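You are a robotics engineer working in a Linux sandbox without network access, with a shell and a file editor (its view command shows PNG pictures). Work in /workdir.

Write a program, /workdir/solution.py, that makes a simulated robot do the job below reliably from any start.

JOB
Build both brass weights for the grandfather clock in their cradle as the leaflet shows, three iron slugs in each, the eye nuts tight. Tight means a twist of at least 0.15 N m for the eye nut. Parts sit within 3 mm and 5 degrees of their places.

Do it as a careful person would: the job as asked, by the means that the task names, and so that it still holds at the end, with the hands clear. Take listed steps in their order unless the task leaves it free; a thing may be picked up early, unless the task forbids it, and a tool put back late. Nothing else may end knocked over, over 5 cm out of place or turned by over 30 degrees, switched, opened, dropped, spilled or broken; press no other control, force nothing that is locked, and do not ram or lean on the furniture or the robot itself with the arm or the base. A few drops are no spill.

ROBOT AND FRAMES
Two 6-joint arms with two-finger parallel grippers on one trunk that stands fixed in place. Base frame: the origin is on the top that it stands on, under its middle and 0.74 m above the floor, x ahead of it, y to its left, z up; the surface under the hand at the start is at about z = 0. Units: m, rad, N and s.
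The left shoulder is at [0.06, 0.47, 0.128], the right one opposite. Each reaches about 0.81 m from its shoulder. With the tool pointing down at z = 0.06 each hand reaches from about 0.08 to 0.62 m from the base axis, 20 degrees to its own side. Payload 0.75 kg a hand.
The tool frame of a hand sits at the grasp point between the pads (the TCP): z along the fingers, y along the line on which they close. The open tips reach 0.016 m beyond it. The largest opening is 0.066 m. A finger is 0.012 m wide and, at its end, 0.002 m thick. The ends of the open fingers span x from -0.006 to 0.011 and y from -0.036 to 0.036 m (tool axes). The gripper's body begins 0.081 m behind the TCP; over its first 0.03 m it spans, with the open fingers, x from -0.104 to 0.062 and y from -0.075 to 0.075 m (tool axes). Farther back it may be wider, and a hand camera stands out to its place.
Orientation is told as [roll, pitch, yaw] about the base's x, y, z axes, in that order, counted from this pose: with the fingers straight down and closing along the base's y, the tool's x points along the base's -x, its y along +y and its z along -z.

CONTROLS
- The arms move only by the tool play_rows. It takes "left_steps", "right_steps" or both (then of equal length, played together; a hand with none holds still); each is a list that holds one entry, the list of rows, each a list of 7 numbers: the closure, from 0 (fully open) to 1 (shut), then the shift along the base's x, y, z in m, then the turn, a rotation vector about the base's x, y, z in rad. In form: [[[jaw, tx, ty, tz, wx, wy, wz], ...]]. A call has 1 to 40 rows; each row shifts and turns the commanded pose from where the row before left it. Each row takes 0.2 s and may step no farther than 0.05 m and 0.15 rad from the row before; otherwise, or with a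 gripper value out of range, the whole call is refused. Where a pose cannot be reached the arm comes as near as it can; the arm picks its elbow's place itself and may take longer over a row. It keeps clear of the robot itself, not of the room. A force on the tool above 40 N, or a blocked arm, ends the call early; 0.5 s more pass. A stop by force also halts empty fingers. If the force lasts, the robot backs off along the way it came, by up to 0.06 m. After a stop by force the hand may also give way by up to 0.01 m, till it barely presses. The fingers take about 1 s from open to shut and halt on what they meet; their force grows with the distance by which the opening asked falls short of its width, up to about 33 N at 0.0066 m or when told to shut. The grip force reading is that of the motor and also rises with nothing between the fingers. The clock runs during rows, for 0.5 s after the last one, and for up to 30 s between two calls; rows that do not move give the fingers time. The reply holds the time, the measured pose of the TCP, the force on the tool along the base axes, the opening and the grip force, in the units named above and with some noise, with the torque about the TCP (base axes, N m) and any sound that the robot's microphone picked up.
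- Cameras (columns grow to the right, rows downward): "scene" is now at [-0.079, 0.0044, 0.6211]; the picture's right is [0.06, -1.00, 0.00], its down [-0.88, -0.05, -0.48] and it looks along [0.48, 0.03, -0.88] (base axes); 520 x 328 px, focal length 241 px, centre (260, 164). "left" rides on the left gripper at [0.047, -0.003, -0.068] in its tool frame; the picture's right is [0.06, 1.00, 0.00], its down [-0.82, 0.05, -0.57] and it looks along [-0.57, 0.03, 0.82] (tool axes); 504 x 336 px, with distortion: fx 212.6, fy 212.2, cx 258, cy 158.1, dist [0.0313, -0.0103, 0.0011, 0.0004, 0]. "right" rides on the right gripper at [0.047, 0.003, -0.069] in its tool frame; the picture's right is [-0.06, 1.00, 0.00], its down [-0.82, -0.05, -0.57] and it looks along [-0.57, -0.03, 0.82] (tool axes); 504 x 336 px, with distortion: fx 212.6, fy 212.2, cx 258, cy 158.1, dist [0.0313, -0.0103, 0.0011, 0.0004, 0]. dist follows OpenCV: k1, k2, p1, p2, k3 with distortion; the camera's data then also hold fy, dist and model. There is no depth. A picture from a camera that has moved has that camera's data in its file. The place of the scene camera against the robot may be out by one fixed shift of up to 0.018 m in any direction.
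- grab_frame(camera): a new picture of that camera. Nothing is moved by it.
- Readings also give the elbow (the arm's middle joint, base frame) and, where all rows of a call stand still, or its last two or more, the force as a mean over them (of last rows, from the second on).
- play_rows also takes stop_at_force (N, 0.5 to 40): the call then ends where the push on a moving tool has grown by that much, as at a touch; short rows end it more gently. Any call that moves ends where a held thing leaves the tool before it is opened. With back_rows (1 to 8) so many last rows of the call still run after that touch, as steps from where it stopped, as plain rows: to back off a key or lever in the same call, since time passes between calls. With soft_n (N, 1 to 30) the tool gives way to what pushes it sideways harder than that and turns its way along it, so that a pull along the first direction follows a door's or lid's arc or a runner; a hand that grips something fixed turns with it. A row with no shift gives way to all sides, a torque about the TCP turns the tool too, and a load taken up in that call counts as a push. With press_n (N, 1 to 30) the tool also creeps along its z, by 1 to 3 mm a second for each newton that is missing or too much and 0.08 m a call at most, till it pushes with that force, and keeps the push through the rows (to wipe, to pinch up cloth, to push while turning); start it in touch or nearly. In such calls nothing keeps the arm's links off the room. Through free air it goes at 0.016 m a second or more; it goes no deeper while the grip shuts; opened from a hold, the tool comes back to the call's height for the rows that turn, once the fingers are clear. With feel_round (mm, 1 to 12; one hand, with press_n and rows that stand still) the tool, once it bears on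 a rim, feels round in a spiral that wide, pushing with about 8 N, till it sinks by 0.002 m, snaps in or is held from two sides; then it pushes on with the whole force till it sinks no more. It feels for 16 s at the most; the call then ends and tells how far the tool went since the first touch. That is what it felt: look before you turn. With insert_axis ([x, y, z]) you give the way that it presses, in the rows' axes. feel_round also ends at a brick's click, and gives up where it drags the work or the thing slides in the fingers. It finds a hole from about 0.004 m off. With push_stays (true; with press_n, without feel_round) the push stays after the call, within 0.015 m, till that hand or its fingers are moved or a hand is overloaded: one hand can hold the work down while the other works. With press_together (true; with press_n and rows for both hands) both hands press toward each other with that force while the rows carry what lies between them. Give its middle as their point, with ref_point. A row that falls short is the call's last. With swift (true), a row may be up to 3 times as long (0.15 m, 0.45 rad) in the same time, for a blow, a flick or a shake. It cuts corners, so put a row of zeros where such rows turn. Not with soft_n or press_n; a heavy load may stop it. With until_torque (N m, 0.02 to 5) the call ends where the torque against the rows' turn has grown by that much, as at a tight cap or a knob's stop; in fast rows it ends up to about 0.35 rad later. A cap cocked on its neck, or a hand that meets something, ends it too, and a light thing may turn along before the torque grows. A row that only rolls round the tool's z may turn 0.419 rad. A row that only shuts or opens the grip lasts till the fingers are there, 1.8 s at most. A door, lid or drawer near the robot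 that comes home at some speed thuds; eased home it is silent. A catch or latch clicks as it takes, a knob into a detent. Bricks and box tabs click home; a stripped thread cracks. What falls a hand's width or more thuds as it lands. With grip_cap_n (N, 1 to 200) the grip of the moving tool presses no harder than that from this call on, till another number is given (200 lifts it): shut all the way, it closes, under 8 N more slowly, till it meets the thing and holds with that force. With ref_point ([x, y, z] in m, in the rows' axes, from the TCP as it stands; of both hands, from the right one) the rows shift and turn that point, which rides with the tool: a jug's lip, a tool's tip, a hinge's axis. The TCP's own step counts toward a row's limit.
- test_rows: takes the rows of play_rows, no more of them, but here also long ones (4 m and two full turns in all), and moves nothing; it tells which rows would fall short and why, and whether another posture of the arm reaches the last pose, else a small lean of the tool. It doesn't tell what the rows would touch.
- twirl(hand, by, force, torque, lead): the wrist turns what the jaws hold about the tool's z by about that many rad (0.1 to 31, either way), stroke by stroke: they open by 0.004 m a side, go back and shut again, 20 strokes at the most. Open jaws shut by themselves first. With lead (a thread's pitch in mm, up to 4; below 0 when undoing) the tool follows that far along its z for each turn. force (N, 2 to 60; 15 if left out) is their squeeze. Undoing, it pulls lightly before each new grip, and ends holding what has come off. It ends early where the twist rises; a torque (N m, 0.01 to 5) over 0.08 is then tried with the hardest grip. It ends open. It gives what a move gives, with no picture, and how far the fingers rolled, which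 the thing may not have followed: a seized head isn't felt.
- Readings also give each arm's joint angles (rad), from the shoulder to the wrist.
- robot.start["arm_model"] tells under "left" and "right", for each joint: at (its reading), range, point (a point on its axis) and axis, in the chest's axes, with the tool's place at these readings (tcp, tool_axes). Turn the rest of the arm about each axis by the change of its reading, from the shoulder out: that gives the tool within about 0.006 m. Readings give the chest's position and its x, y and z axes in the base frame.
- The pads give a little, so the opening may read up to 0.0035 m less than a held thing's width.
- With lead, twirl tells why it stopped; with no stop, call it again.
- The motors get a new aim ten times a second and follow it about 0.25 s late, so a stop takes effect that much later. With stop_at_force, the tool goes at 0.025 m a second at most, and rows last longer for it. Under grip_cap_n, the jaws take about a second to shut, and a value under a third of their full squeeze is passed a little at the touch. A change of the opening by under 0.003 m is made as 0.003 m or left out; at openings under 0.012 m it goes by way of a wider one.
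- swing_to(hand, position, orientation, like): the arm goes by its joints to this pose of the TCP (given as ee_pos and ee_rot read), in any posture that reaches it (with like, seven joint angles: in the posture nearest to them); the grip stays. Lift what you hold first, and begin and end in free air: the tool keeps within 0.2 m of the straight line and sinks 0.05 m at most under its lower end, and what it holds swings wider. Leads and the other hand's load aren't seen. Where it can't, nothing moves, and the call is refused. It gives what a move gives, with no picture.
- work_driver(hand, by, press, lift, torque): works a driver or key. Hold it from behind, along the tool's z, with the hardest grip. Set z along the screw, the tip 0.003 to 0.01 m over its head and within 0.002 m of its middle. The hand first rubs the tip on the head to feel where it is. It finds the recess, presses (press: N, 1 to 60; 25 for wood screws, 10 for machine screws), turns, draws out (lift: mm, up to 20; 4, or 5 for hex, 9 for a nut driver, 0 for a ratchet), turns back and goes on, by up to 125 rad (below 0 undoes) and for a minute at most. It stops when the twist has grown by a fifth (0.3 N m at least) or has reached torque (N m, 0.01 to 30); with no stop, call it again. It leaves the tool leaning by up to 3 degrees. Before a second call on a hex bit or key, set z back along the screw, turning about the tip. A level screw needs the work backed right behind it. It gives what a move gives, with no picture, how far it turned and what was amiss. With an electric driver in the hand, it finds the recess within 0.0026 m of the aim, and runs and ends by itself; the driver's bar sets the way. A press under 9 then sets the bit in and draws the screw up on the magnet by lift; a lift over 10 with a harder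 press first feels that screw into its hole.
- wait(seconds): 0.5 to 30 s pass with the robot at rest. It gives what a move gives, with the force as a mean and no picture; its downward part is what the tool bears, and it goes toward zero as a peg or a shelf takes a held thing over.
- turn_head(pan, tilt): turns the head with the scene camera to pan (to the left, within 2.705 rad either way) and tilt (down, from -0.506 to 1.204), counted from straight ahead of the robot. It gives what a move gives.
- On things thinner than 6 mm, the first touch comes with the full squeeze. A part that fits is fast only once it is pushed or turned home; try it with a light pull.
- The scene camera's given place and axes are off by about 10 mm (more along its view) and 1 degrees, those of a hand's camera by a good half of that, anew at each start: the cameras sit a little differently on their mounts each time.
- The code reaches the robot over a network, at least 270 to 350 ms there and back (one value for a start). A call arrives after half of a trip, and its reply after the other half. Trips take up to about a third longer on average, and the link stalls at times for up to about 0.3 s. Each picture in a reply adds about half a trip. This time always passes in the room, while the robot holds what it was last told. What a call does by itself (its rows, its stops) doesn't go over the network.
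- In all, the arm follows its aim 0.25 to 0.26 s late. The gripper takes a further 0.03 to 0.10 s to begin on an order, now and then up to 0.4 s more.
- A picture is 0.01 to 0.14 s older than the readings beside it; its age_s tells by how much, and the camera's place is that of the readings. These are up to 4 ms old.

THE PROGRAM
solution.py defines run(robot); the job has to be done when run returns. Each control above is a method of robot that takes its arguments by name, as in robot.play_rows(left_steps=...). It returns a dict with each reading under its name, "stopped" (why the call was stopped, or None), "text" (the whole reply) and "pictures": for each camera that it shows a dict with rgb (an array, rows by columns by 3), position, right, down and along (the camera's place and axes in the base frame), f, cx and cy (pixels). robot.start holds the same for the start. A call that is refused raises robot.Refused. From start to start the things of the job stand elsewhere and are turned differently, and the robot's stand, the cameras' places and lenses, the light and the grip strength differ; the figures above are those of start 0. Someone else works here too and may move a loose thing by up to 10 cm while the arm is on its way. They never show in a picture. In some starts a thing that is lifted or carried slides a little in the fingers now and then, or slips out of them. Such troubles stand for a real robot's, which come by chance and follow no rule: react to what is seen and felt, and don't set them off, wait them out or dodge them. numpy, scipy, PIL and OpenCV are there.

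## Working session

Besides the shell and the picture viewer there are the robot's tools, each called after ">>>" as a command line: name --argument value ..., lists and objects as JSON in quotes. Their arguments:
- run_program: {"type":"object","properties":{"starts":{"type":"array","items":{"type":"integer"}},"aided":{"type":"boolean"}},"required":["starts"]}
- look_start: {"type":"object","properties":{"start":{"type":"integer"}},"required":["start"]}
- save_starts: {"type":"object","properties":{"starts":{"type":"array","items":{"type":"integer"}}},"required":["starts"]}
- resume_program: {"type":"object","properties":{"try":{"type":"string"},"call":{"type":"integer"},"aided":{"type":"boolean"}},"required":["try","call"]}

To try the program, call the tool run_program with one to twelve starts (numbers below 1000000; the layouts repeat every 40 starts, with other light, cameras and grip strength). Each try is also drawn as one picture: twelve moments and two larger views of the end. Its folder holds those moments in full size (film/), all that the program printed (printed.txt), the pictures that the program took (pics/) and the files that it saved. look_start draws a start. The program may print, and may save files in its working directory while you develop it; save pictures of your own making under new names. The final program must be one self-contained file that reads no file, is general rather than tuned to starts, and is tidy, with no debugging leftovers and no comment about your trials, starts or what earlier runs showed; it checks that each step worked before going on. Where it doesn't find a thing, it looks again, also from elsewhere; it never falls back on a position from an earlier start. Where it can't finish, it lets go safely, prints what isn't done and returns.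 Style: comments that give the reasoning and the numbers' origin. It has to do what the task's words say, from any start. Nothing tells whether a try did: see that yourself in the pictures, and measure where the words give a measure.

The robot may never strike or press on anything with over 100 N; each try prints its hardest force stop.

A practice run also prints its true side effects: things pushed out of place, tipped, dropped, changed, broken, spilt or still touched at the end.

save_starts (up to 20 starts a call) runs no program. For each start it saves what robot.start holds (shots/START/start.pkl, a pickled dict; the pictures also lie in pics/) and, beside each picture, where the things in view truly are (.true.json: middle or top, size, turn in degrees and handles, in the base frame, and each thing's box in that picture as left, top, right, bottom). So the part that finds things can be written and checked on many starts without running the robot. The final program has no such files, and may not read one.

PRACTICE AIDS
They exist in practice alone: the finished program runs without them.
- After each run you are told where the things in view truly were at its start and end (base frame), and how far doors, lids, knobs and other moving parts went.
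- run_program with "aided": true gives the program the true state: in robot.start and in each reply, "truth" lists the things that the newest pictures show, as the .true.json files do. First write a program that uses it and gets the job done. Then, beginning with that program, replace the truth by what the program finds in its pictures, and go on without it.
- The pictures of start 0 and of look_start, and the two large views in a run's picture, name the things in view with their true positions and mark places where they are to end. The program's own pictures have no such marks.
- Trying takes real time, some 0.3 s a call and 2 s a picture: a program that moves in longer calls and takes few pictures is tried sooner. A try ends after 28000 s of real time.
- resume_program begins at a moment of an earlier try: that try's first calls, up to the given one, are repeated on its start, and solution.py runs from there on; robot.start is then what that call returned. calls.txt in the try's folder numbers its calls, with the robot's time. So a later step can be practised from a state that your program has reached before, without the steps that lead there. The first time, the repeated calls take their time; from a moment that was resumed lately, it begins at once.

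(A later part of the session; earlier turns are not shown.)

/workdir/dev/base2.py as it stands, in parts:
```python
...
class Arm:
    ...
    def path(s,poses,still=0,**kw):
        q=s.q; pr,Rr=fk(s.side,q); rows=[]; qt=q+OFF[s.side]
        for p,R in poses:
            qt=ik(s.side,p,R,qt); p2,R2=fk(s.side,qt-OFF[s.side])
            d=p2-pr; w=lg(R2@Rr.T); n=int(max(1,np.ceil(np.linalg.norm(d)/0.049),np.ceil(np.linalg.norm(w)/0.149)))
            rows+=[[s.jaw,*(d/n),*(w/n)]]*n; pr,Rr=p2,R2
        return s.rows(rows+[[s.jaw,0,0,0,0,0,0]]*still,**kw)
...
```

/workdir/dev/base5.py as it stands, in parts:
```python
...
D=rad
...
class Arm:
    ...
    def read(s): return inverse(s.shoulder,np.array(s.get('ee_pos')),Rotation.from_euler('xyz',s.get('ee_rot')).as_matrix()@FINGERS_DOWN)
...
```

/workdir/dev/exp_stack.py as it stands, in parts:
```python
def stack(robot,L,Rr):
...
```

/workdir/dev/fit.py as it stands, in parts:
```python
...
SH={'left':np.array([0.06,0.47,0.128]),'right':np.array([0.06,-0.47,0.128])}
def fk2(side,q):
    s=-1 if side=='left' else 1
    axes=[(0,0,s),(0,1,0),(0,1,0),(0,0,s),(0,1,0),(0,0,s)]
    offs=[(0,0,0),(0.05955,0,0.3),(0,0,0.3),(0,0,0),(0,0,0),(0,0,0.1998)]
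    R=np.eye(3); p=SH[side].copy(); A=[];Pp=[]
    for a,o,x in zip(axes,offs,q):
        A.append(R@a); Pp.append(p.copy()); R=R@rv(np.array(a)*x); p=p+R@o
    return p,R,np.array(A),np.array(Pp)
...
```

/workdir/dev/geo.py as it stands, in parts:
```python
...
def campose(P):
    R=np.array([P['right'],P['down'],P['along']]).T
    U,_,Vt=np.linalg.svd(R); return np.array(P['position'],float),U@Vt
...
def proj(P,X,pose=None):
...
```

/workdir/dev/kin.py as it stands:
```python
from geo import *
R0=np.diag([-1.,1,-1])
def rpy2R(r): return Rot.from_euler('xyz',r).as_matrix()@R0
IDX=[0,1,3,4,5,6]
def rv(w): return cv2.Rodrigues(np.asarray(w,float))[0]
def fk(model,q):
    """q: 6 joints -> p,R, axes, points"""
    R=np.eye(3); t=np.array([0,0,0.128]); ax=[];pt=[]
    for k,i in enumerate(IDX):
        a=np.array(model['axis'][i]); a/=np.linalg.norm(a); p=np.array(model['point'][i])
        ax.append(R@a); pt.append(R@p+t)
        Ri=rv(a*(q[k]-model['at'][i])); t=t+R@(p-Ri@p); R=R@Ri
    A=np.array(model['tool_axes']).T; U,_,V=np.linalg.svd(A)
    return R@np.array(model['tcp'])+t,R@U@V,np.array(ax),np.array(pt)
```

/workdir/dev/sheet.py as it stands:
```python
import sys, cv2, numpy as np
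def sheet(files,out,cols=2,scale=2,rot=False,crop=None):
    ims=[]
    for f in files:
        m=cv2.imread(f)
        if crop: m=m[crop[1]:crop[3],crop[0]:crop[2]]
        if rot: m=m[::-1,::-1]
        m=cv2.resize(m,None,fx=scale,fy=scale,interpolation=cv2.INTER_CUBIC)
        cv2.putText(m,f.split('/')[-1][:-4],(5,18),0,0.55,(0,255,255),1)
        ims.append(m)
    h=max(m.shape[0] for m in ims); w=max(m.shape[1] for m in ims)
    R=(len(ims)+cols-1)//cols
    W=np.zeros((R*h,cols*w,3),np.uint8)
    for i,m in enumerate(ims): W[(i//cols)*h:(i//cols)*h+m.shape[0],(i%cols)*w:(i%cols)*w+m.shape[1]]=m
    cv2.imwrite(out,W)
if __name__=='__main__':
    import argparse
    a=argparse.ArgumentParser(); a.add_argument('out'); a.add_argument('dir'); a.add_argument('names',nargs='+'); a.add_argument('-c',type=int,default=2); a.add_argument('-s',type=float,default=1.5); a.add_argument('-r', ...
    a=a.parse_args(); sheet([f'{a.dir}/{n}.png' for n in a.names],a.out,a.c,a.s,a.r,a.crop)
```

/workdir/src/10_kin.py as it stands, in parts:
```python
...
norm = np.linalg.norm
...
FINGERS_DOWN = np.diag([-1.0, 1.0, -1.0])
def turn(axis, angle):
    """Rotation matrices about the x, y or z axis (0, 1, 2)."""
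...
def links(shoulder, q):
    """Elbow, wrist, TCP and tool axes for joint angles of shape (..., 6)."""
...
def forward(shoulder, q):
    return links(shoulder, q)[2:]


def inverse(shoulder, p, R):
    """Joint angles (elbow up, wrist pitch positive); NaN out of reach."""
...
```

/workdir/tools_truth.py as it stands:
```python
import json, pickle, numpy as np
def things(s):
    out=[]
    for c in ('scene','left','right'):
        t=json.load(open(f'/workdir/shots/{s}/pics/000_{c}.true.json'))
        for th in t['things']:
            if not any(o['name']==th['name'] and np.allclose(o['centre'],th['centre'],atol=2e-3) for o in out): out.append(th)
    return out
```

```bash
cd /workdir && cat > dev/an8.py <<'EOF'
import pickle,sys
exec(open('src/10_kin.py').read()); np.set_printoptions(precision=2,suppress=True,linewidth=200); D=rad
L=pickle.load(open('runs/025_start0/log.pkl','rb')); M=pickle.load(open('runs/025_start0/mlog.pkl','rb'))
sh=np.array([0.06,-0.47,0.128])
Q=[];X=[];Y=[]
for n,side,P,l,T,load in L:
    t=[t for t in T if t['name']=='eye nut' and t['centre'][2]>0.15]
    if not t: continue
    Q.append(inverse(sh,np.array(l['right_ee_pos']),Rotation.from_euler('xyz',l['right_ee_rot']).as_matrix()@FINGERS_DOWN)); X.append(t[0]['centre']); Y.append((t[0]['yaw'],t[0]['tilt']))
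Q=np.array(Q);X=np.array(X);Y=np.array(Y); print(len(Q))
def grav(q):
    def U(q):
        e,w,p,R=links(sh,q); return 9.81*(0.8*(e[...,2])/2+0.75*(e[...,2]+w[...,2])/2+0.75*(w+(p-w)*0.42-R[...,0]*0.012)[...,2])
    return -np.stack([(U(q+1e-6*np.eye(6)[j])-U(q))/1e-6 for j in range(6)],-1)
G=grav(Q)
def model(x):
    q=Q+x[:6]+x[9:15]*G+x[15:21]*np.sign(G)+x[24:30]*Q
    p,R=forward(sh+x[21:24],q); return p+R@x[6:9],R
for name,idx in dict(off=range(9),flex=range(15),play=[*range(9),*range(15,21)],base=[*range(9),21,22,23],gain=[*range(9),*range(24,30)],all=range(30)).items():
    idx=list(idx)
    def full(y): x=np.zeros(30); x[idx]=y; return x
    r=least_squares(lambda y:np.r_[(model(full(y))[0]-X).ravel(),y*0.003],np.zeros(len(idx)),x_scale=0.01); x=full(r.x)
    e=model(x)[0]-X
    print(name,'rms mm',e.std(0)*1000,'off',np.degrees(x[:6]),'nut',x[6:9]*1000,'\n    flex',x[9:15]*1000,'play',x[15:21]*1000,'base',x[21:24]*1000,'gain',x[24:]*1000)
    R=model(x)[1]; print('    tilt resid',(np.degrees(np.arccos(-R[:,2,2]))-Y[:,1]).std())
# lag model
P=[m for m in M if m[1]=='probe']; aim=np.array([m[2] for m in P]); rd=np.array([m[3] for m in P]); S=np.sign(np.diff(np.vstack([rd[:1],rd]),axis=0)); G=grav(rd)
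for j in range(6):
    A=np.c_[G[1:,j],S[1:,j],np.ones(len(P)-1)]; y=(aim-rd)[1:,j]; c=np.linalg.lstsq(A,y,rcond=None)[0]; print('joint',j,'lag = %.1f*G %+.1f*sign %+.1f mrad'%tuple(c*1000),'resid',(y-A@c).std()*1000,'G range',G[:,j].min(),G[:,j].max())
w=np.array([m[4] for m in P]); e=(forward(sh,rd)[0]-forward(sh,w)[0])*1000; print('arrival err',e.mean(0),e.std(0))
# descent trials
runs=[];cur=[]
for m in M[[i for i,m in enumerate(M) if m[1]=='probe'][-1]:]:
    if m[1]=='sink': cur.append(m)
    elif cur: runs.append(cur); cur=[]
if cur: runs.append(cur)
pickle.dump(runs,open('/tmp/runs.pkl','wb')); print(len(runs),[len(r) for r in runs])
EOF
python3 dev/an8.py
```

```text
45
off rms mm [1.91 2.47 0.85] off [-1.56  0.04 -0.29  1.93  1.73 -0.  ] nut [-1.21 -0.29 13.78] 
    flex [0. 0. 0. 0. 0. 0.] play [0. 0. 0. 0. 0. 0.] base [0. 0. 0.] gain [0. 0. 0. 0. 0. 0.]
    tilt resid 0.5176852071621789
flex rms mm [1.39 2.59 0.68] off [-1.5   1.15 -1.16  1.82  2.48  0.  ] nut [-1.91 -0.09 14.94] 
    flex [ 0.   -2.3  -0.49  7.75 44.88  7.58] play [0. 0. 0. 0. 0. 0.] base [0. 0. 0.] gain [0. 0. 0. 0. 0. 0.]
    tilt resid 0.5632838442067615
play rms mm [1.84 2.45 0.83] off [-1.56  0.01 -0.18  1.93  1.54  0.  ] nut [-1.47 -0.16 14.24] 
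    flex [0. 0. 0. 0. 0. 0.] play [  0.     0.25  -3.22   0.34   5.75 103.92] base [0. 0. 0.] gain [0. 0. 0. 0. 0. 0.]
    tilt resid 0.5840454488539215
base rms mm [0.38 0.31 0.44] off [-0.71 -0.19 -0.01  2.28  2.18 -0.  ] nut [-1.28 -0.04 12.29] 
    flex [0. 0. 0. 0. 0. 0.] play [0. 0. 0. 0. 0. 0.] base [ 8.02 -2.36 -0.84] gain [0. 0. 0. 0. 0. 0.]
    tilt resid 0.3220213705477027
gain rms mm [1.72 2.04 0.81] off [-0.99  0.37  0.23  1.69  3.23 -0.  ] nut [-1.35 -0.   12.44] 
    flex [0. 0. 0. 0. 0. 0.] play [0. 0. 0. 0. 0. 0.] base [0. 0. 0.] gain [ -8.32 -17.88  -9.09   3.58 -13.14  62.32]
    tilt resid 0.5839714298250647
all rms mm [0.34 0.3  0.41] off [-0.71 -0.32  0.31  2.28  2.83  0.  ] nut [-1.31 -0.04 14.6 ] 
    flex [-0.    1.84 -3.98 -3.51 13.28 11.23] play [-0.   -5.61  5.48  0.33 -0.42  9.05] base [ 7.87 -2.5   1.19] gain [ -0.34 -10.66   0.18 -13.41  -6.59  29.04]
    tilt resid 0.354838987601238
joint 0 lag = 0.0*G +5.3*sign -1.8 mrad resid 3.2684533277657803 G range -0.0 -0.0
joint 1 lag = -2.0*G +6.3*sign -2.2 mrad resid 3.907877088018924 G range 1.4157741201614726 6.700078985844016
joint 2 lag = 5.7*G +7.0*sign -32.7 mrad resid 5.038117853159116 G range 3.0662002341586003 3.6999937353954238
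joint 3 lag = -17.8*G +1.8*sign +1.2 mrad resid 2.770813310282171 G range -0.40861034644734673 0.4514888702900066
joint 4 lag = -8.1*G +1.9*sign +0.3 mrad resid 3.6323545772657573 G range -0.05335551644947145 0.44352746719766856
joint 5 lag = 28.0*G +5.3*sign -3.1 mrad resid 3.8302571199149162 G range -0.05827083704446068 0.04361882410819362
arrival err [ 0.02  0.51 -8.12] [1.09 1.16 3.15]
32 [18, 20, 19, 19, 18, 15, 15, 17, 18, 17, 16, 15, 16, 18, 21, 15, 17, 15, 18, 18, 18, 20, 18, 18, 19, 21, 19, 18, 20, 20, 20, 17]
```

```bash
cd /workdir && cat > dev/an9.py <<'EOF'
import pickle,sys
exec(open('src/10_kin.py').read()); np.set_printoptions(precision=2,suppress=True,linewidth=200); D=rad
runs=pickle.load(open('/tmp/runs.pkl','rb')); sh=np.array([0.06,-0.47,0.128]); off=D([-1.7,-0.27,-0.15,2.33,2.42,4.2])
res={}
for i,r in enumerate(runs):
    k,g=((1,1),(0,1),(0,0.6),(1,0.6))[i%4]
    p=forward(sh,np.array([m[3] for m in r])+off)[0]; w=forward(sh,np.array([m[4] for m in r])+off)[0]
    tgt=p[:-1]+(w[1:]-p[:-1])/g; e=norm((p[1:]-tgt)[:,:2],axis=1)*1000
    j=1+np.argmax(norm(np.diff(tgt[:,:2],axis=0),axis=1))
    res.setdefault((k,g),[]).append(np.r_[e[j-4:j],e[-3:]])
    if i<8: print(k,g,e[:j].round(1),e[j:].round(1), np.diff(p[:,2]*1000).round(1))
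for k,v in res.items(): print(k,'rms',np.sqrt((np.array(v)**2).mean(0)).round(2),'max',np.array(v).max(0).round(1))
EOF
python3 dev/an9.py
cat > dev/an10.py <<'EOF'
import sys; sys.path.insert(0,'dev')
from fit import *
res=pickle.load(open('dev/an1.pkl','rb'))
for st in (0,13,29):
  for side in ('left','right'):
    V=[v for v in res[st,side][1] if len(set(v['e'][3]))>=2]; pre={}
    for v in V:
        p,R,_,_=fk2(side,v['q']); t,Rc=campose(v['P']); pre[id(v)]=(R.T@(t-p),R.T@Rc)
    for base in (1e-7,0.01):
        S=np.r_[[0.04]*6,[0.006]*3,[0.01]*3,[base]*3,[base]*2]
        def rr(a,v):
            mt,mR=pre[id(v)]; p2,R2,_,_=fk2(side,v['q']+a[:6]); B=rv(np.r_[a[15:17],0]); p2=B@(p2-SH[side])+SH[side]+a[12:15]; R2=B@R2
            X,N,U,I=v['e']
            return np.nan_to_num(((proj(v['P'],X,(p2+R2@(mt+a[6:9]),R2@rv(a[9:12])@mR))-U)*N).sum(1))
        r=least_squares(lambda x:np.r_[np.concatenate([rr(x,v) for v in V]),x/S*0.4],np.r_[res[st,side][0],np.zeros(5)],loss='cauchy',x_scale=S,f_scale=0.7,max_nfev=25); a=r.x
        print(st,side[0],'med',np.median(abs(r.fun)).round(3),np.degrees(a[:6]).round(2),(a[6:9]*1000).round(1),np.degrees(a[9:12]).round(2),'base',(a[12:15]*1000).round(1),np.degrees(a[15:17]).round(2))
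EOF
python3 dev/an10.py
```

```text
1 1 [0.7 1.7 0.6 0.8 1.5 2.9 0.7 2.7 1.3 1.9] [0.5 1.  2.5 0.3 1.  2.1 1.2] [-0.8 -1.8 -2.9 -2.4 -2.1 -1.9 -0.1 -2.1 -2.6 -1.1 -1.6 -1.  -1.  -2.3 -2.  -3.5 -2.3]
0 1 [0.2 1.  1.  0.7 0.2 0.7 0.2 0.2 1.1 0.4 0.4 0.2] [3.  0.4 0.9 2.  0.4 1.6 1.5] [-2.6 -1.1 -1.6 -1.3 -1.2 -1.7 -3.1 -0.6 -1.5 -2.4 -1.5 -1.8 -4.6 -2.3 -1.3 -0.8 -2.3 -0.6 -1.8]
0 0.6 [0.6 0.2 0.3 1.2 1.8 0.7 1.3 0.6 0.9 0.4 0.8 0.7] [3.4 2.  1.2 1.  0.2 0.7] [-1.9 -1.2 -3.  -1.  -2.1 -2.3 -1.  -2.3 -1.2 -0.9 -1.4 -2.5 -2.9 -1.8 -2.1 -3.5 -0.3 -2.1]
1 0.6 [2.1 0.4 0.9 2.2 0.7 0.7 0.7 0.2 0.3 1.  0.6 0.5] [1.8 0.2 0.1 0.8 1.6 1. ] [-2.3 -2.  -1.1 -2.2 -1.  -1.7 -0.8 -4.  -1.6 -1.9 -2.  -2.9 -2.3 -1.5 -2.2 -2.3 -2.5 -2. ]
1 1 [0.4 1.7 0.9 1.5 2.2 1.2 0.6] [2.1 1.3 1.5 1.1 1.1 1.1 1.9 1.7 1.3 0.9] [-1.  -0.6  0.5 -2.5 -2.  -3.7 -5.7 -0.5 -2.  -1.4  0.1 -2.7 -2.5 -0.4  0.7 -1.6 -2.5]
0 1 [1.  1.2 0.9 0.9 0.6 0.4 0.7 0.9 0.2 0.5 1.  0.8] [3.4 0.5] [-0.8  0.1 -0.1 -3.2  0.1  0.  -1.1 -2.6 -1.9 -1.2 -1.1 -3.3 -4.8 -7.3]
0 0.6 [1.  0.8 0.9 1.1 1.3 1.4 1.3 0.9 0.9 0.5] [2.9 1.3 0.6 0.4] [-2.3 -0.8 -1.2 -0.8 -3.6 -1.5  0.1 -0.3 -2.9 -2.  -5.8 -3.5 -1.6 -1.8]
1 0.6 [0.4 0.7 0.8 1.  0.9 0.8 0.6 0.5] [4.8 2.1 0.4 0.7 0.9 1.4 1.  1. ] [-0.8 -2.2 -1.8 -1.1 -2.3 -2.  -3.  -0.9  0.5 -1.7 -0.5 -1.4 -2.4 -3.6 -3.  -3.8]
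(1, 1) rms [1.13 1.73 0.83 1.28 1.04 1.14 1.02] max [1.5 2.7 1.3 2.1 1.8 2.1 1.8]
(0, 1) rms [0.79 1.48 1.31 1.18 1.88 1.71 1.38] max [1.5 2.5 2.  2.4 3.2 3.4 2. ]
(0, 0.6) rms [1.07 0.95 1.06 0.86 2.36 1.35 1.23] max [1.8 1.8 1.7 1.4 5.9 3.2 1.9]
(1, 0.6) rms [0.89 1.25 0.73 0.97 0.95 1.1  1.07] max [1.4 2.6 1.6 2.1 1.5 1.7 1.5]
0 l med 0.804 [ 2.38  0.    0.13 -5.36 -1.91 -0.17] [-1.2 -5.2  2. ] [-0.08  0.83 -0.52] base [-0. -0.  0.] [ 0. -0.]
0 l med 0.456 [ 1.7   0.94 -0.83 -5.75 -1.57 -0.07] [ 0.4 -1.9  2.6] [0.08 0.48 0.3 ] base [-9.3 -4.4 -1. ] [ 0.01 -0.56]
0 r med 0.744 [-1.37  0.75 -1.1   2.16  2.53  2.96] [ 2.3 -3.2  1.9] [-0.66 -0.16  0.42] base [ 0.  0. -0.] [-0. -0.]
0 r med 0.532 [-0.68 -0.51 -0.21  2.31  2.54  4.6 ] [ 1.4 -2.8  3.1] [-0.64  0.09 -0.55] base [ 8.1 -1.7 -3.5] [ 0.09 -0.05]
13 l med 0.558 [ -0.37  -0.74   0.47   1.98  -1.06 -30.46] [ -3.6 -20.4  -5. ] [ -0.23  -0.01 -25.32] base [-0.  0.  0.] [0. 0.]
13 l med 0.422 [-0.63 -0.23 -0.02  2.06 -1.15 -5.33] [ 1.9  0.8 -6.4] [-0.23 -0.05  0.03] base [-3.8  1.6  0.4] [ 0.13 -0.04]
13 r med 0.575 [-0.55  0.57 -0.64  0.48  1.88 44.19] [-19.9 -37.2  -1.4] [ -1.06  -0.01 -43.61] base [ 0. -0. -0.] [-0. -0.]
13 r med 0.415 [-0.15  0.4  -0.13  0.55  1.72  0.96] [-5.1 -7.9 -0.6] [-0.95 -0.02 -0.04] base [ 5.  -2.4 -0.2] [ 0.47 -0.22]
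29 l med 0.569 [  0.09   0.86  -0.87  -1.33   1.41 -19.23] [  0.  -16.9 -12.5] [  0.15   0.58 -21.49] base [ 0. -0. -0.] [ 0. -0.]
29 l med 0.42 [ 0.47  0.2   0.03 -1.26  1.19  2.33] [ 4.9  1.5 -9.8] [ 0.16  0.45 -0.25] base [ 4.7 -0.5  1. ] [ 0.02 -0.21]
29 r med 0.627 [-0.06  0.58 -0.41 -1.06  1.59 -1.28] [10.1 -2.2 -8.5] [ 0.43  0.06 -0.16] base [ 0.  0. -0.] [-0. -0.]
29 r med 0.517 [ 0.41 -0.39  0.9  -0.86  1.1  -1.53] [ 9.7 -0.7 -5.2] [0.44 0.12 0.47] base [ 6.8 -0.2  4.1] [-0.19 -0.06]
```

```bash
cd /workdir && cat > src/20_shapes.py <<'EOF'
# -------------------------------------------------------------------- shapes
# Sizes were measured in close pictures. Every part is a stack of cylinders
# (radius, from, to) along its own z, with the origin in the middle of its foot.
BODY = {
    "spindle": [(0.010, 0.0, 0.014), (0.0285, 0.014, 0.022), (0.003, 0.022, 0.175)],
    "slug": [(0.0245, 0.0, 0.042)],
    "shell": [(0.028, 0.0, 0.138)],
    "top": [(0.0285, 0.0, 0.015)],
    "nut": [(0.0105, 0.0, 0.015), (0.0145, 0.015, 0.042)],
}
WEIGHT = {"spindle": 1.2, "slug": 5.7, "shell": 1.2, "top": 1.5, "nut": 0.4}  # N
CRADLE = np.array([0.083, 0.228, 0.024])
SOCKET_OFFSET = 0.06  # each socket from the cradle's middle, along its length
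BOARD = np.array([0.072, 0.170, 0.018])
LEAFLET = np.array([0.193, 0.42, 0.265])
# The leaflet's steps: what goes on, and how high its foot ends above the table.
STEPS = [("spindle", 0.010), ("slug", 0.033), ("slug", 0.075), ("slug", 0.117),
         ("shell", 0.029), ("top", 0.161), ("nut", 0.176)]
ROD_TIP = 0.185
FULL_OPENING = 0.066


class Solid:
    """A box, or a cylinder along its own z, given by its half sizes."""

    def __init__(self, centre, half, R=np.eye(3), cylinder=False):
        self.centre, self.half = np.array(centre, float), np.array(half, float)
        self.R, self.cylinder = R, cylinder

    def distance(self, points):
        local = np.abs((points - self.centre) @ self.R)
        if self.cylinder:
            local[..., 0] = np.hypot(local[..., 0], local[..., 1])
            local[..., 1] = 0
        over = local - self.half
        x, y, z = over[..., 0], over[..., 1], over[..., 2]
        outside = np.maximum(x, 0)**2 + np.maximum(y, 0)**2 + np.maximum(z, 0)**2
        return np.sqrt(outside) + np.minimum(np.maximum(np.maximum(x, y), z), 0)


def post(x, y, radius, height, R=np.eye(3)):
    return Solid(np.array([x, y, 0]) + R[:, 2] * height / 2, (radius, radius, height / 2), R, True)


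# The camera mast leans back from the origin to the head at (-0.08, 0, 0.62).
MAST = [post(0, 0, 0.055, 0.03), post(0, 0, 0.035, 0.72, turn(1, -0.128))]
# The robot stops short of its own arm bases, so they are drawn generously.
ARM_BASES = [post(0.06, y, r, h) for y in (-0.47, 0.47) for r, h in ((0.085, 0.17), (0.12, 0.03))]


class Part:
    """One of the fourteen parts, with the place and axes of its foot."""

    def __init__(self, kind, p, R=np.eye(3)):
        self.kind, self.p, self.R = kind, np.array(p, float), R

    @property
    def upright(self):
        return self.R[2, 2] > 0.97

    @property
    def middle(self):
        return self.p + self.R[:, 2] * BODY[self.kind][-1][2] / 2

    def solids(self):
        return [Solid(self.p + self.R[:, 2] * (a + b) / 2, (r, r, (b - a) / 2), self.R, True)
                for r, a, b in BODY[self.kind]]

    def spheres(self):
        """Spheres (x, y, z, radius) that cover the part."""
        rows = []
        for r, a, b in BODY[self.kind]:
            n = int(np.ceil((b - a) / 0.025))
            for z in a + (b - a) * (np.arange(n) + 0.5) / n:
                rows.append([*(self.p + self.R[:, 2] * z), np.hypot(r, (b - a) / n / 2)])
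        return np.array(rows)

    def seen_from(self, p, R):
        """The same part in the frame with origin p and axes R."""
        return Part(self.kind, (self.p - p) @ R, R.T @ self.R)

    def carried_by(self, p, R):
        return Part(self.kind, p + R @ self.p, R @ self.R)


def hand_spheres(opening):
    """Spheres in the tool frame: the wedge-shaped fingers first, then the rail,
    the camera, the finger motor and the wrist."""
    rows = []
    for z in (0.013, 0.006, -0.003, -0.014, -0.028, -0.045, -0.065):
        r = min(0.003 + 0.18 * (0.016 - z), 0.0135)
        rows += [(0.001 + i * r, j * (opening / 2 + r), z, 1.15 * r)
                 for i in (-1, 1) for j in (-1, 1)]
    rows += [(0, y, -0.092, 0.026) for y in (-0.054, -0.02, 0.02, 0.054)]
    rows += [(0.052, 0, -0.076, 0.013), (0.04, 0, -0.10, 0.02)]
    rows += [(x, y, -0.119, 0.024) for x in (-0.068, -0.091) for y in (-0.012, 0.012)]
    rows += [(0, 0, z, 0.037) for z in (-0.125, -0.16, -0.195)]
    return np.array(rows)


FINGER_SPHERES = 28
HAND_SPHERES = len(hand_spheres(0))


def arm_spheres(shoulder, q, in_tool):
    """Centres (..., n, 3) and radii: spheres given in the tool frame, then the
    forearm's and the upper arm's."""
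    elbow, wrist, p, R = links(shoulder, q)
    along = np.linspace(0.15, 1, 7)[:, None]
    fore = wrist[..., None, :] + along * (elbow - wrist)[..., None, :]
    upper = elbow[..., None, :] + along[:3] * (shoulder - elbow)[..., None, :]
    hand = p[..., None, :] + in_tool[:, :3] @ np.swapaxes(R, -1, -2)
    return np.concatenate([hand, fore, upper], -2), np.r_[in_tool[:, 3], [0.042] * 7, [0.05] * 3]


def gaps(centres, radii, solids):
    """Distance of each sphere from the nearest solid, exact up to 0.06 m."""
    best = np.full(centres.shape[:-1], 1.0)
    for solid in solids:
        box = np.abs(solid.R) @ solid.half + 0.06 + radii.max()
        near = (np.abs(centres - solid.centre) < box).all(-1)
        best[near] = np.minimum(best[near], solid.distance(centres[near]))
    return best - radii

EOF
python3 - <<'EOF'
import sys,pickle,numpy as np
sys.path.insert(0,'/workdir')
from tools_truth import *
# completeness of the truth per layout
from collections import Counter
for s in range(40):
    T=things(s); c=Counter(t['name'] for t in T)
    if sum(c.values())!=16: print(s,dict(c))
print([t for t in things(2) if t['tilt']>5 and t['name']!='eye nut'])
EOF
```

```text
1 {'iron slug': 5, 'weight spindle': 1, 'brass shell': 1, 'brass top': 1, 'eye nut': 1, 'parts board': 1, 'leaflet': 1}
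2 {'weight spindle': 2, 'iron slug': 6, 'brass shell': 2, 'brass top': 2, 'eye nut': 2, 'parts board': 1}
3 {'weight spindle': 1, 'iron slug': 1, 'parts board': 1, 'leaflet': 1}
11 {'weight spindle': 2, 'iron slug': 6, 'brass shell': 2, 'brass top': 2, 'eye nut': 2, 'parts board': 1}
16 {'weight spindle': 2, 'iron slug': 6, 'brass shell': 2, 'brass top': 2, 'eye nut': 2, 'parts board': 1}
18 {'weight spindle': 2, 'iron slug': 6, 'brass shell': 2, 'brass top': 1, 'eye nut': 2, 'parts board': 1, 'leaflet': 1}
19 {'weight spindle': 2, 'iron slug': 6, 'brass shell': 2, 'brass top': 2, 'eye nut': 2, 'parts board': 1}
24 {'weight spindle': 2, 'iron slug': 6, 'brass shell': 2, 'brass top': 2, 'eye nut': 2, 'parts board': 1}
28 {'weight spindle': 1, 'iron slug': 5, 'brass shell': 2, 'brass top': 1, 'eye nut': 1, 'parts board': 1, 'leaflet': 1}
33 {'weight spindle': 2, 'iron slug': 5, 'brass top': 2, 'brass shell': 1, 'eye nut': 1, 'parts board': 1, 'leaflet': 1}
36 {'weight spindle': 2, 'iron slug': 4, 'brass shell': 1, 'brass top': 1, 'eye nut': 1, 'parts board': 1, 'leaflet': 1}
[{'name': 'weight spindle', 'centre': [0.205, 0.447, 0.076], 'size': [0.057, 0.057, 0.175], 'yaw': 15.0, 'tilt': 33, 'foot_top_z': [-0.012, 0.165], 'box': [126, 157, 147, 191]}]
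```

```bash
cd /workdir && python3 dev/sheet.py /tmp/n.png runs/005_start0 cradle_a cradle_b spA_low spA_mid -c 2 -s 1.5 -r
```

```text
(no output)
```

View /tmp/n.png

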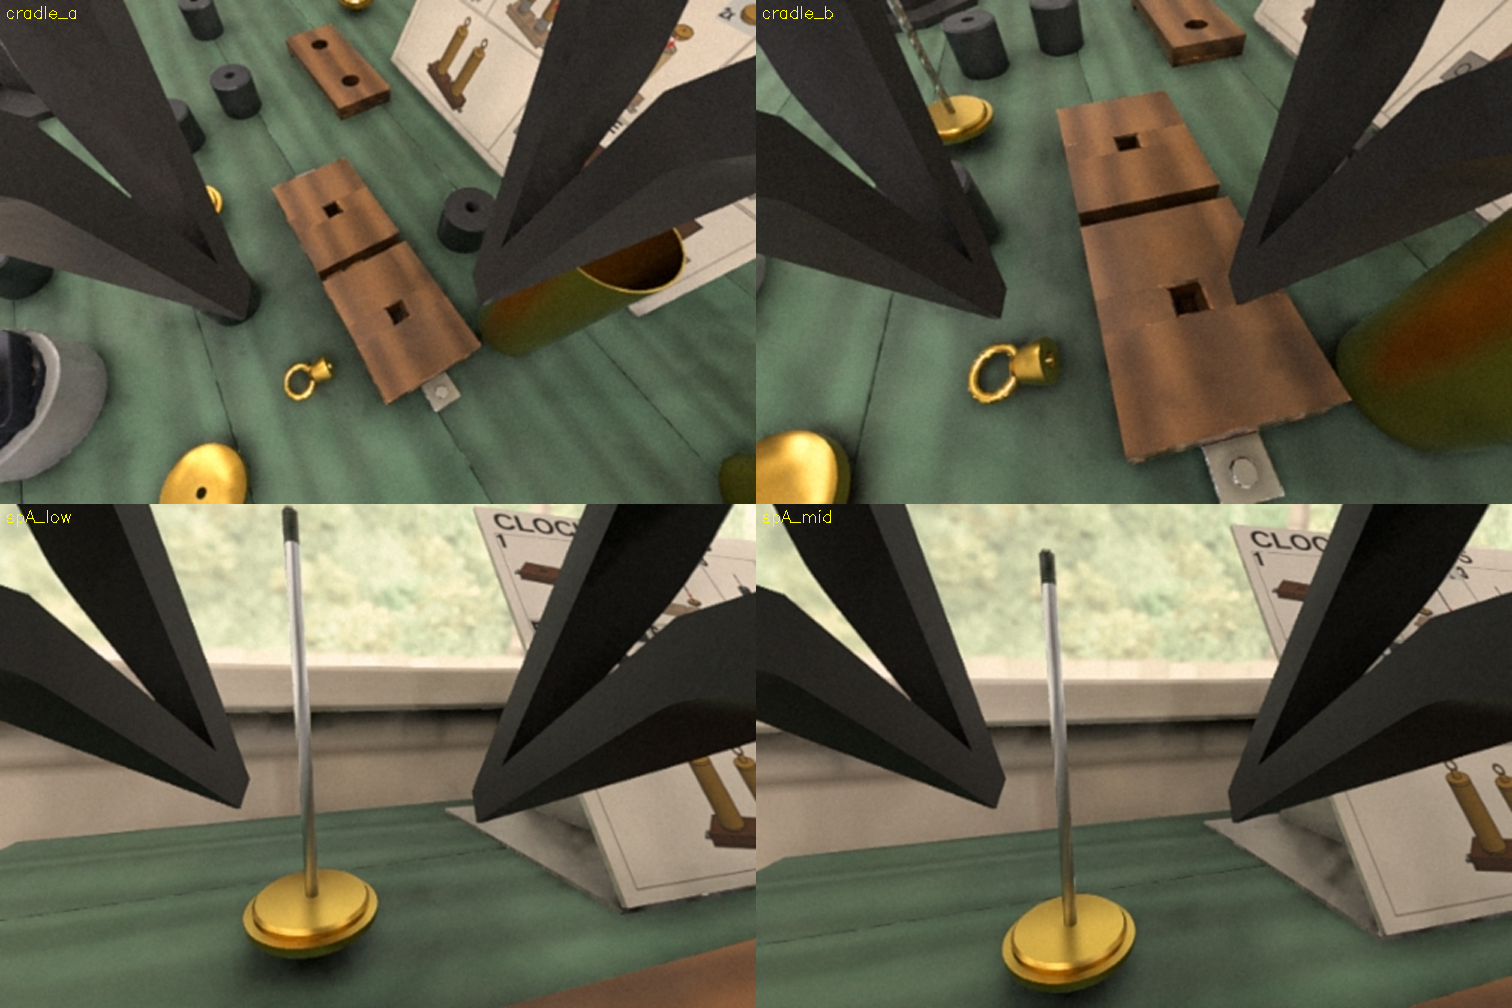

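```bash
cd /workdir; ls; ls src dev; cat src/10_kin.py
```

```text
dev
pics
runs
shots
solution.py
src
start0
tools_truth.py
dev:
an1.pkl
an1.py
an10.py
an2.py
an3.py
an4.py
an5.py
an6.py
an7.py
an8.py
an9.py
base0.py
base1.py
base2.py
base3.py
base4.py
base5.py
exp_stack.py
fit.py
geo.py
kin.py
sheet.py

src:
10_kin.py
20_shapes.py
import cv2
import numpy as np
from scipy import ndimage
from scipy.optimize import least_squares
from scipy.spatial.transform import Rotation

rad = np.radians
norm = np.linalg.norm
UP = np.array([0.0, 0.0, 1.0])


class Trouble(Exception):
    """A step did not work; the caller looks again and retries or gives up."""


# ---------------------------------------------------------------- kinematics
# Link lengths follow from robot.start["arm_model"]. Joints: waist, shoulder,
# elbow, forearm roll, wrist pitch, wrist roll.
UPPER_ARM = np.array([0.05955, 0.0, 0.3])
FOREARM = 0.3
HAND = 0.1998
# The ranges less a margin for the offsets of the readings. The elbow stays bent
# and the wrist pitch above 0.3 rad, as the arm cannot follow rows through a
# singular posture. Within this box every straight line in joint space is safe.
Q_LOW = np.array([-2.6, -1.7, 0.5, -2.8, 0.32, -2.85])
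Q_HIGH = np.array([2.6, 1.15, 2.95, 2.8, 2.08, 2.85])
FINGERS_DOWN = np.diag([-1.0, 1.0, -1.0])


def turn(axis, angle):
    """Rotation matrices about the x, y or z axis (0, 1, 2)."""
    angle = np.asarray(angle, float)
    i, j = (axis + 1) % 3, (axis + 2) % 3
    m = np.zeros(angle.shape + (3, 3))
    m[..., axis, axis] = 1
    m[..., i, i] = m[..., j, j] = np.cos(angle)
    m[..., j, i] = np.sin(angle)
    m[..., i, j] = -m[..., j, i]
    return m


def from_rotvec(w):
    return Rotation.from_rotvec(w).as_matrix()


def to_rotvec(R):
    return Rotation.from_matrix(R).as_rotvec()


def heading(azimuth):
    azimuth = np.asarray(azimuth, float)
    return np.stack([np.cos(azimuth), np.sin(azimuth), 0 * azimuth], -1)


def bearing(v):
    return np.arctan2(v[..., 1], v[..., 0])


def wrap(angle, period=2 * np.pi):
    return (angle + period / 2) % period - period / 2


def unit(v):
    return v / np.maximum(norm(v, axis=-1, keepdims=True), 1e-12)


def attitude(azimuth, tilt):
    """Tool axes with the fingers tilted from straight down toward an azimuth.
    They close level; with a positive tilt the camera is on the under side."""
    return turn(2, azimuth) @ turn(1, -np.asarray(tilt, float)) @ FINGERS_DOWN


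def links(shoulder, q):
    """Elbow, wrist, TCP and tool axes for joint angles of shape (..., 6)."""
    R = turn(2, q[..., 0]) @ turn(1, q[..., 1])
    elbow = shoulder + R @ UPPER_ARM
    R = R @ turn(1, q[..., 2])
    wrist = elbow + FOREARM * R[..., 2]
    R = R @ turn(2, q[..., 3]) @ turn(1, q[..., 4]) @ turn(2, q[..., 5])
    return elbow, wrist, wrist + HAND * R[..., 2], R


def forward(shoulder, q):
    return links(shoulder, q)[2:]


def inverse(shoulder, p, R):
    """Joint angles (elbow up, wrist pitch positive); NaN out of reach."""
    w = p - HAND * R[..., 2] - shoulder
    d, upper = norm(w, axis=-1), norm(UPPER_ARM)
    lean = np.arctan2(norm(w[..., :2], axis=-1), w[..., 2])
    with np.errstate(invalid="ignore"):
        first = lean - np.arccos((upper**2 + d**2 - FOREARM**2) / (2 * upper * d))
        second = lean + np.arccos((FOREARM**2 + d**2 - upper**2) / (2 * FOREARM * d))
    lift = first - np.arctan2(UPPER_ARM[0], UPPER_ARM[2])
    M = np.swapaxes(turn(2, bearing(w)) @ turn(1, second), -1, -2) @ R
    return np.stack([bearing(w), lift, second - lift,
                     np.arctan2(M[..., 1, 2], M[..., 0, 2]),
                     np.arccos(np.clip(M[..., 2, 2], -1, 1)),
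                     np.arctan2(M[..., 2, 1], -M[..., 2, 0])], -1)


def in_range(q):
    return ((q >= Q_LOW) & (q <= Q_HIGH)).all(-1)


def jacobian(shoulder, q):
    """How the TCP moves with each joint (3 x 6)."""
    return (forward(shoulder, q + 1e-6 * np.eye(6))[0] - forward(shoulder, q)[0]).T / 1e-6
```

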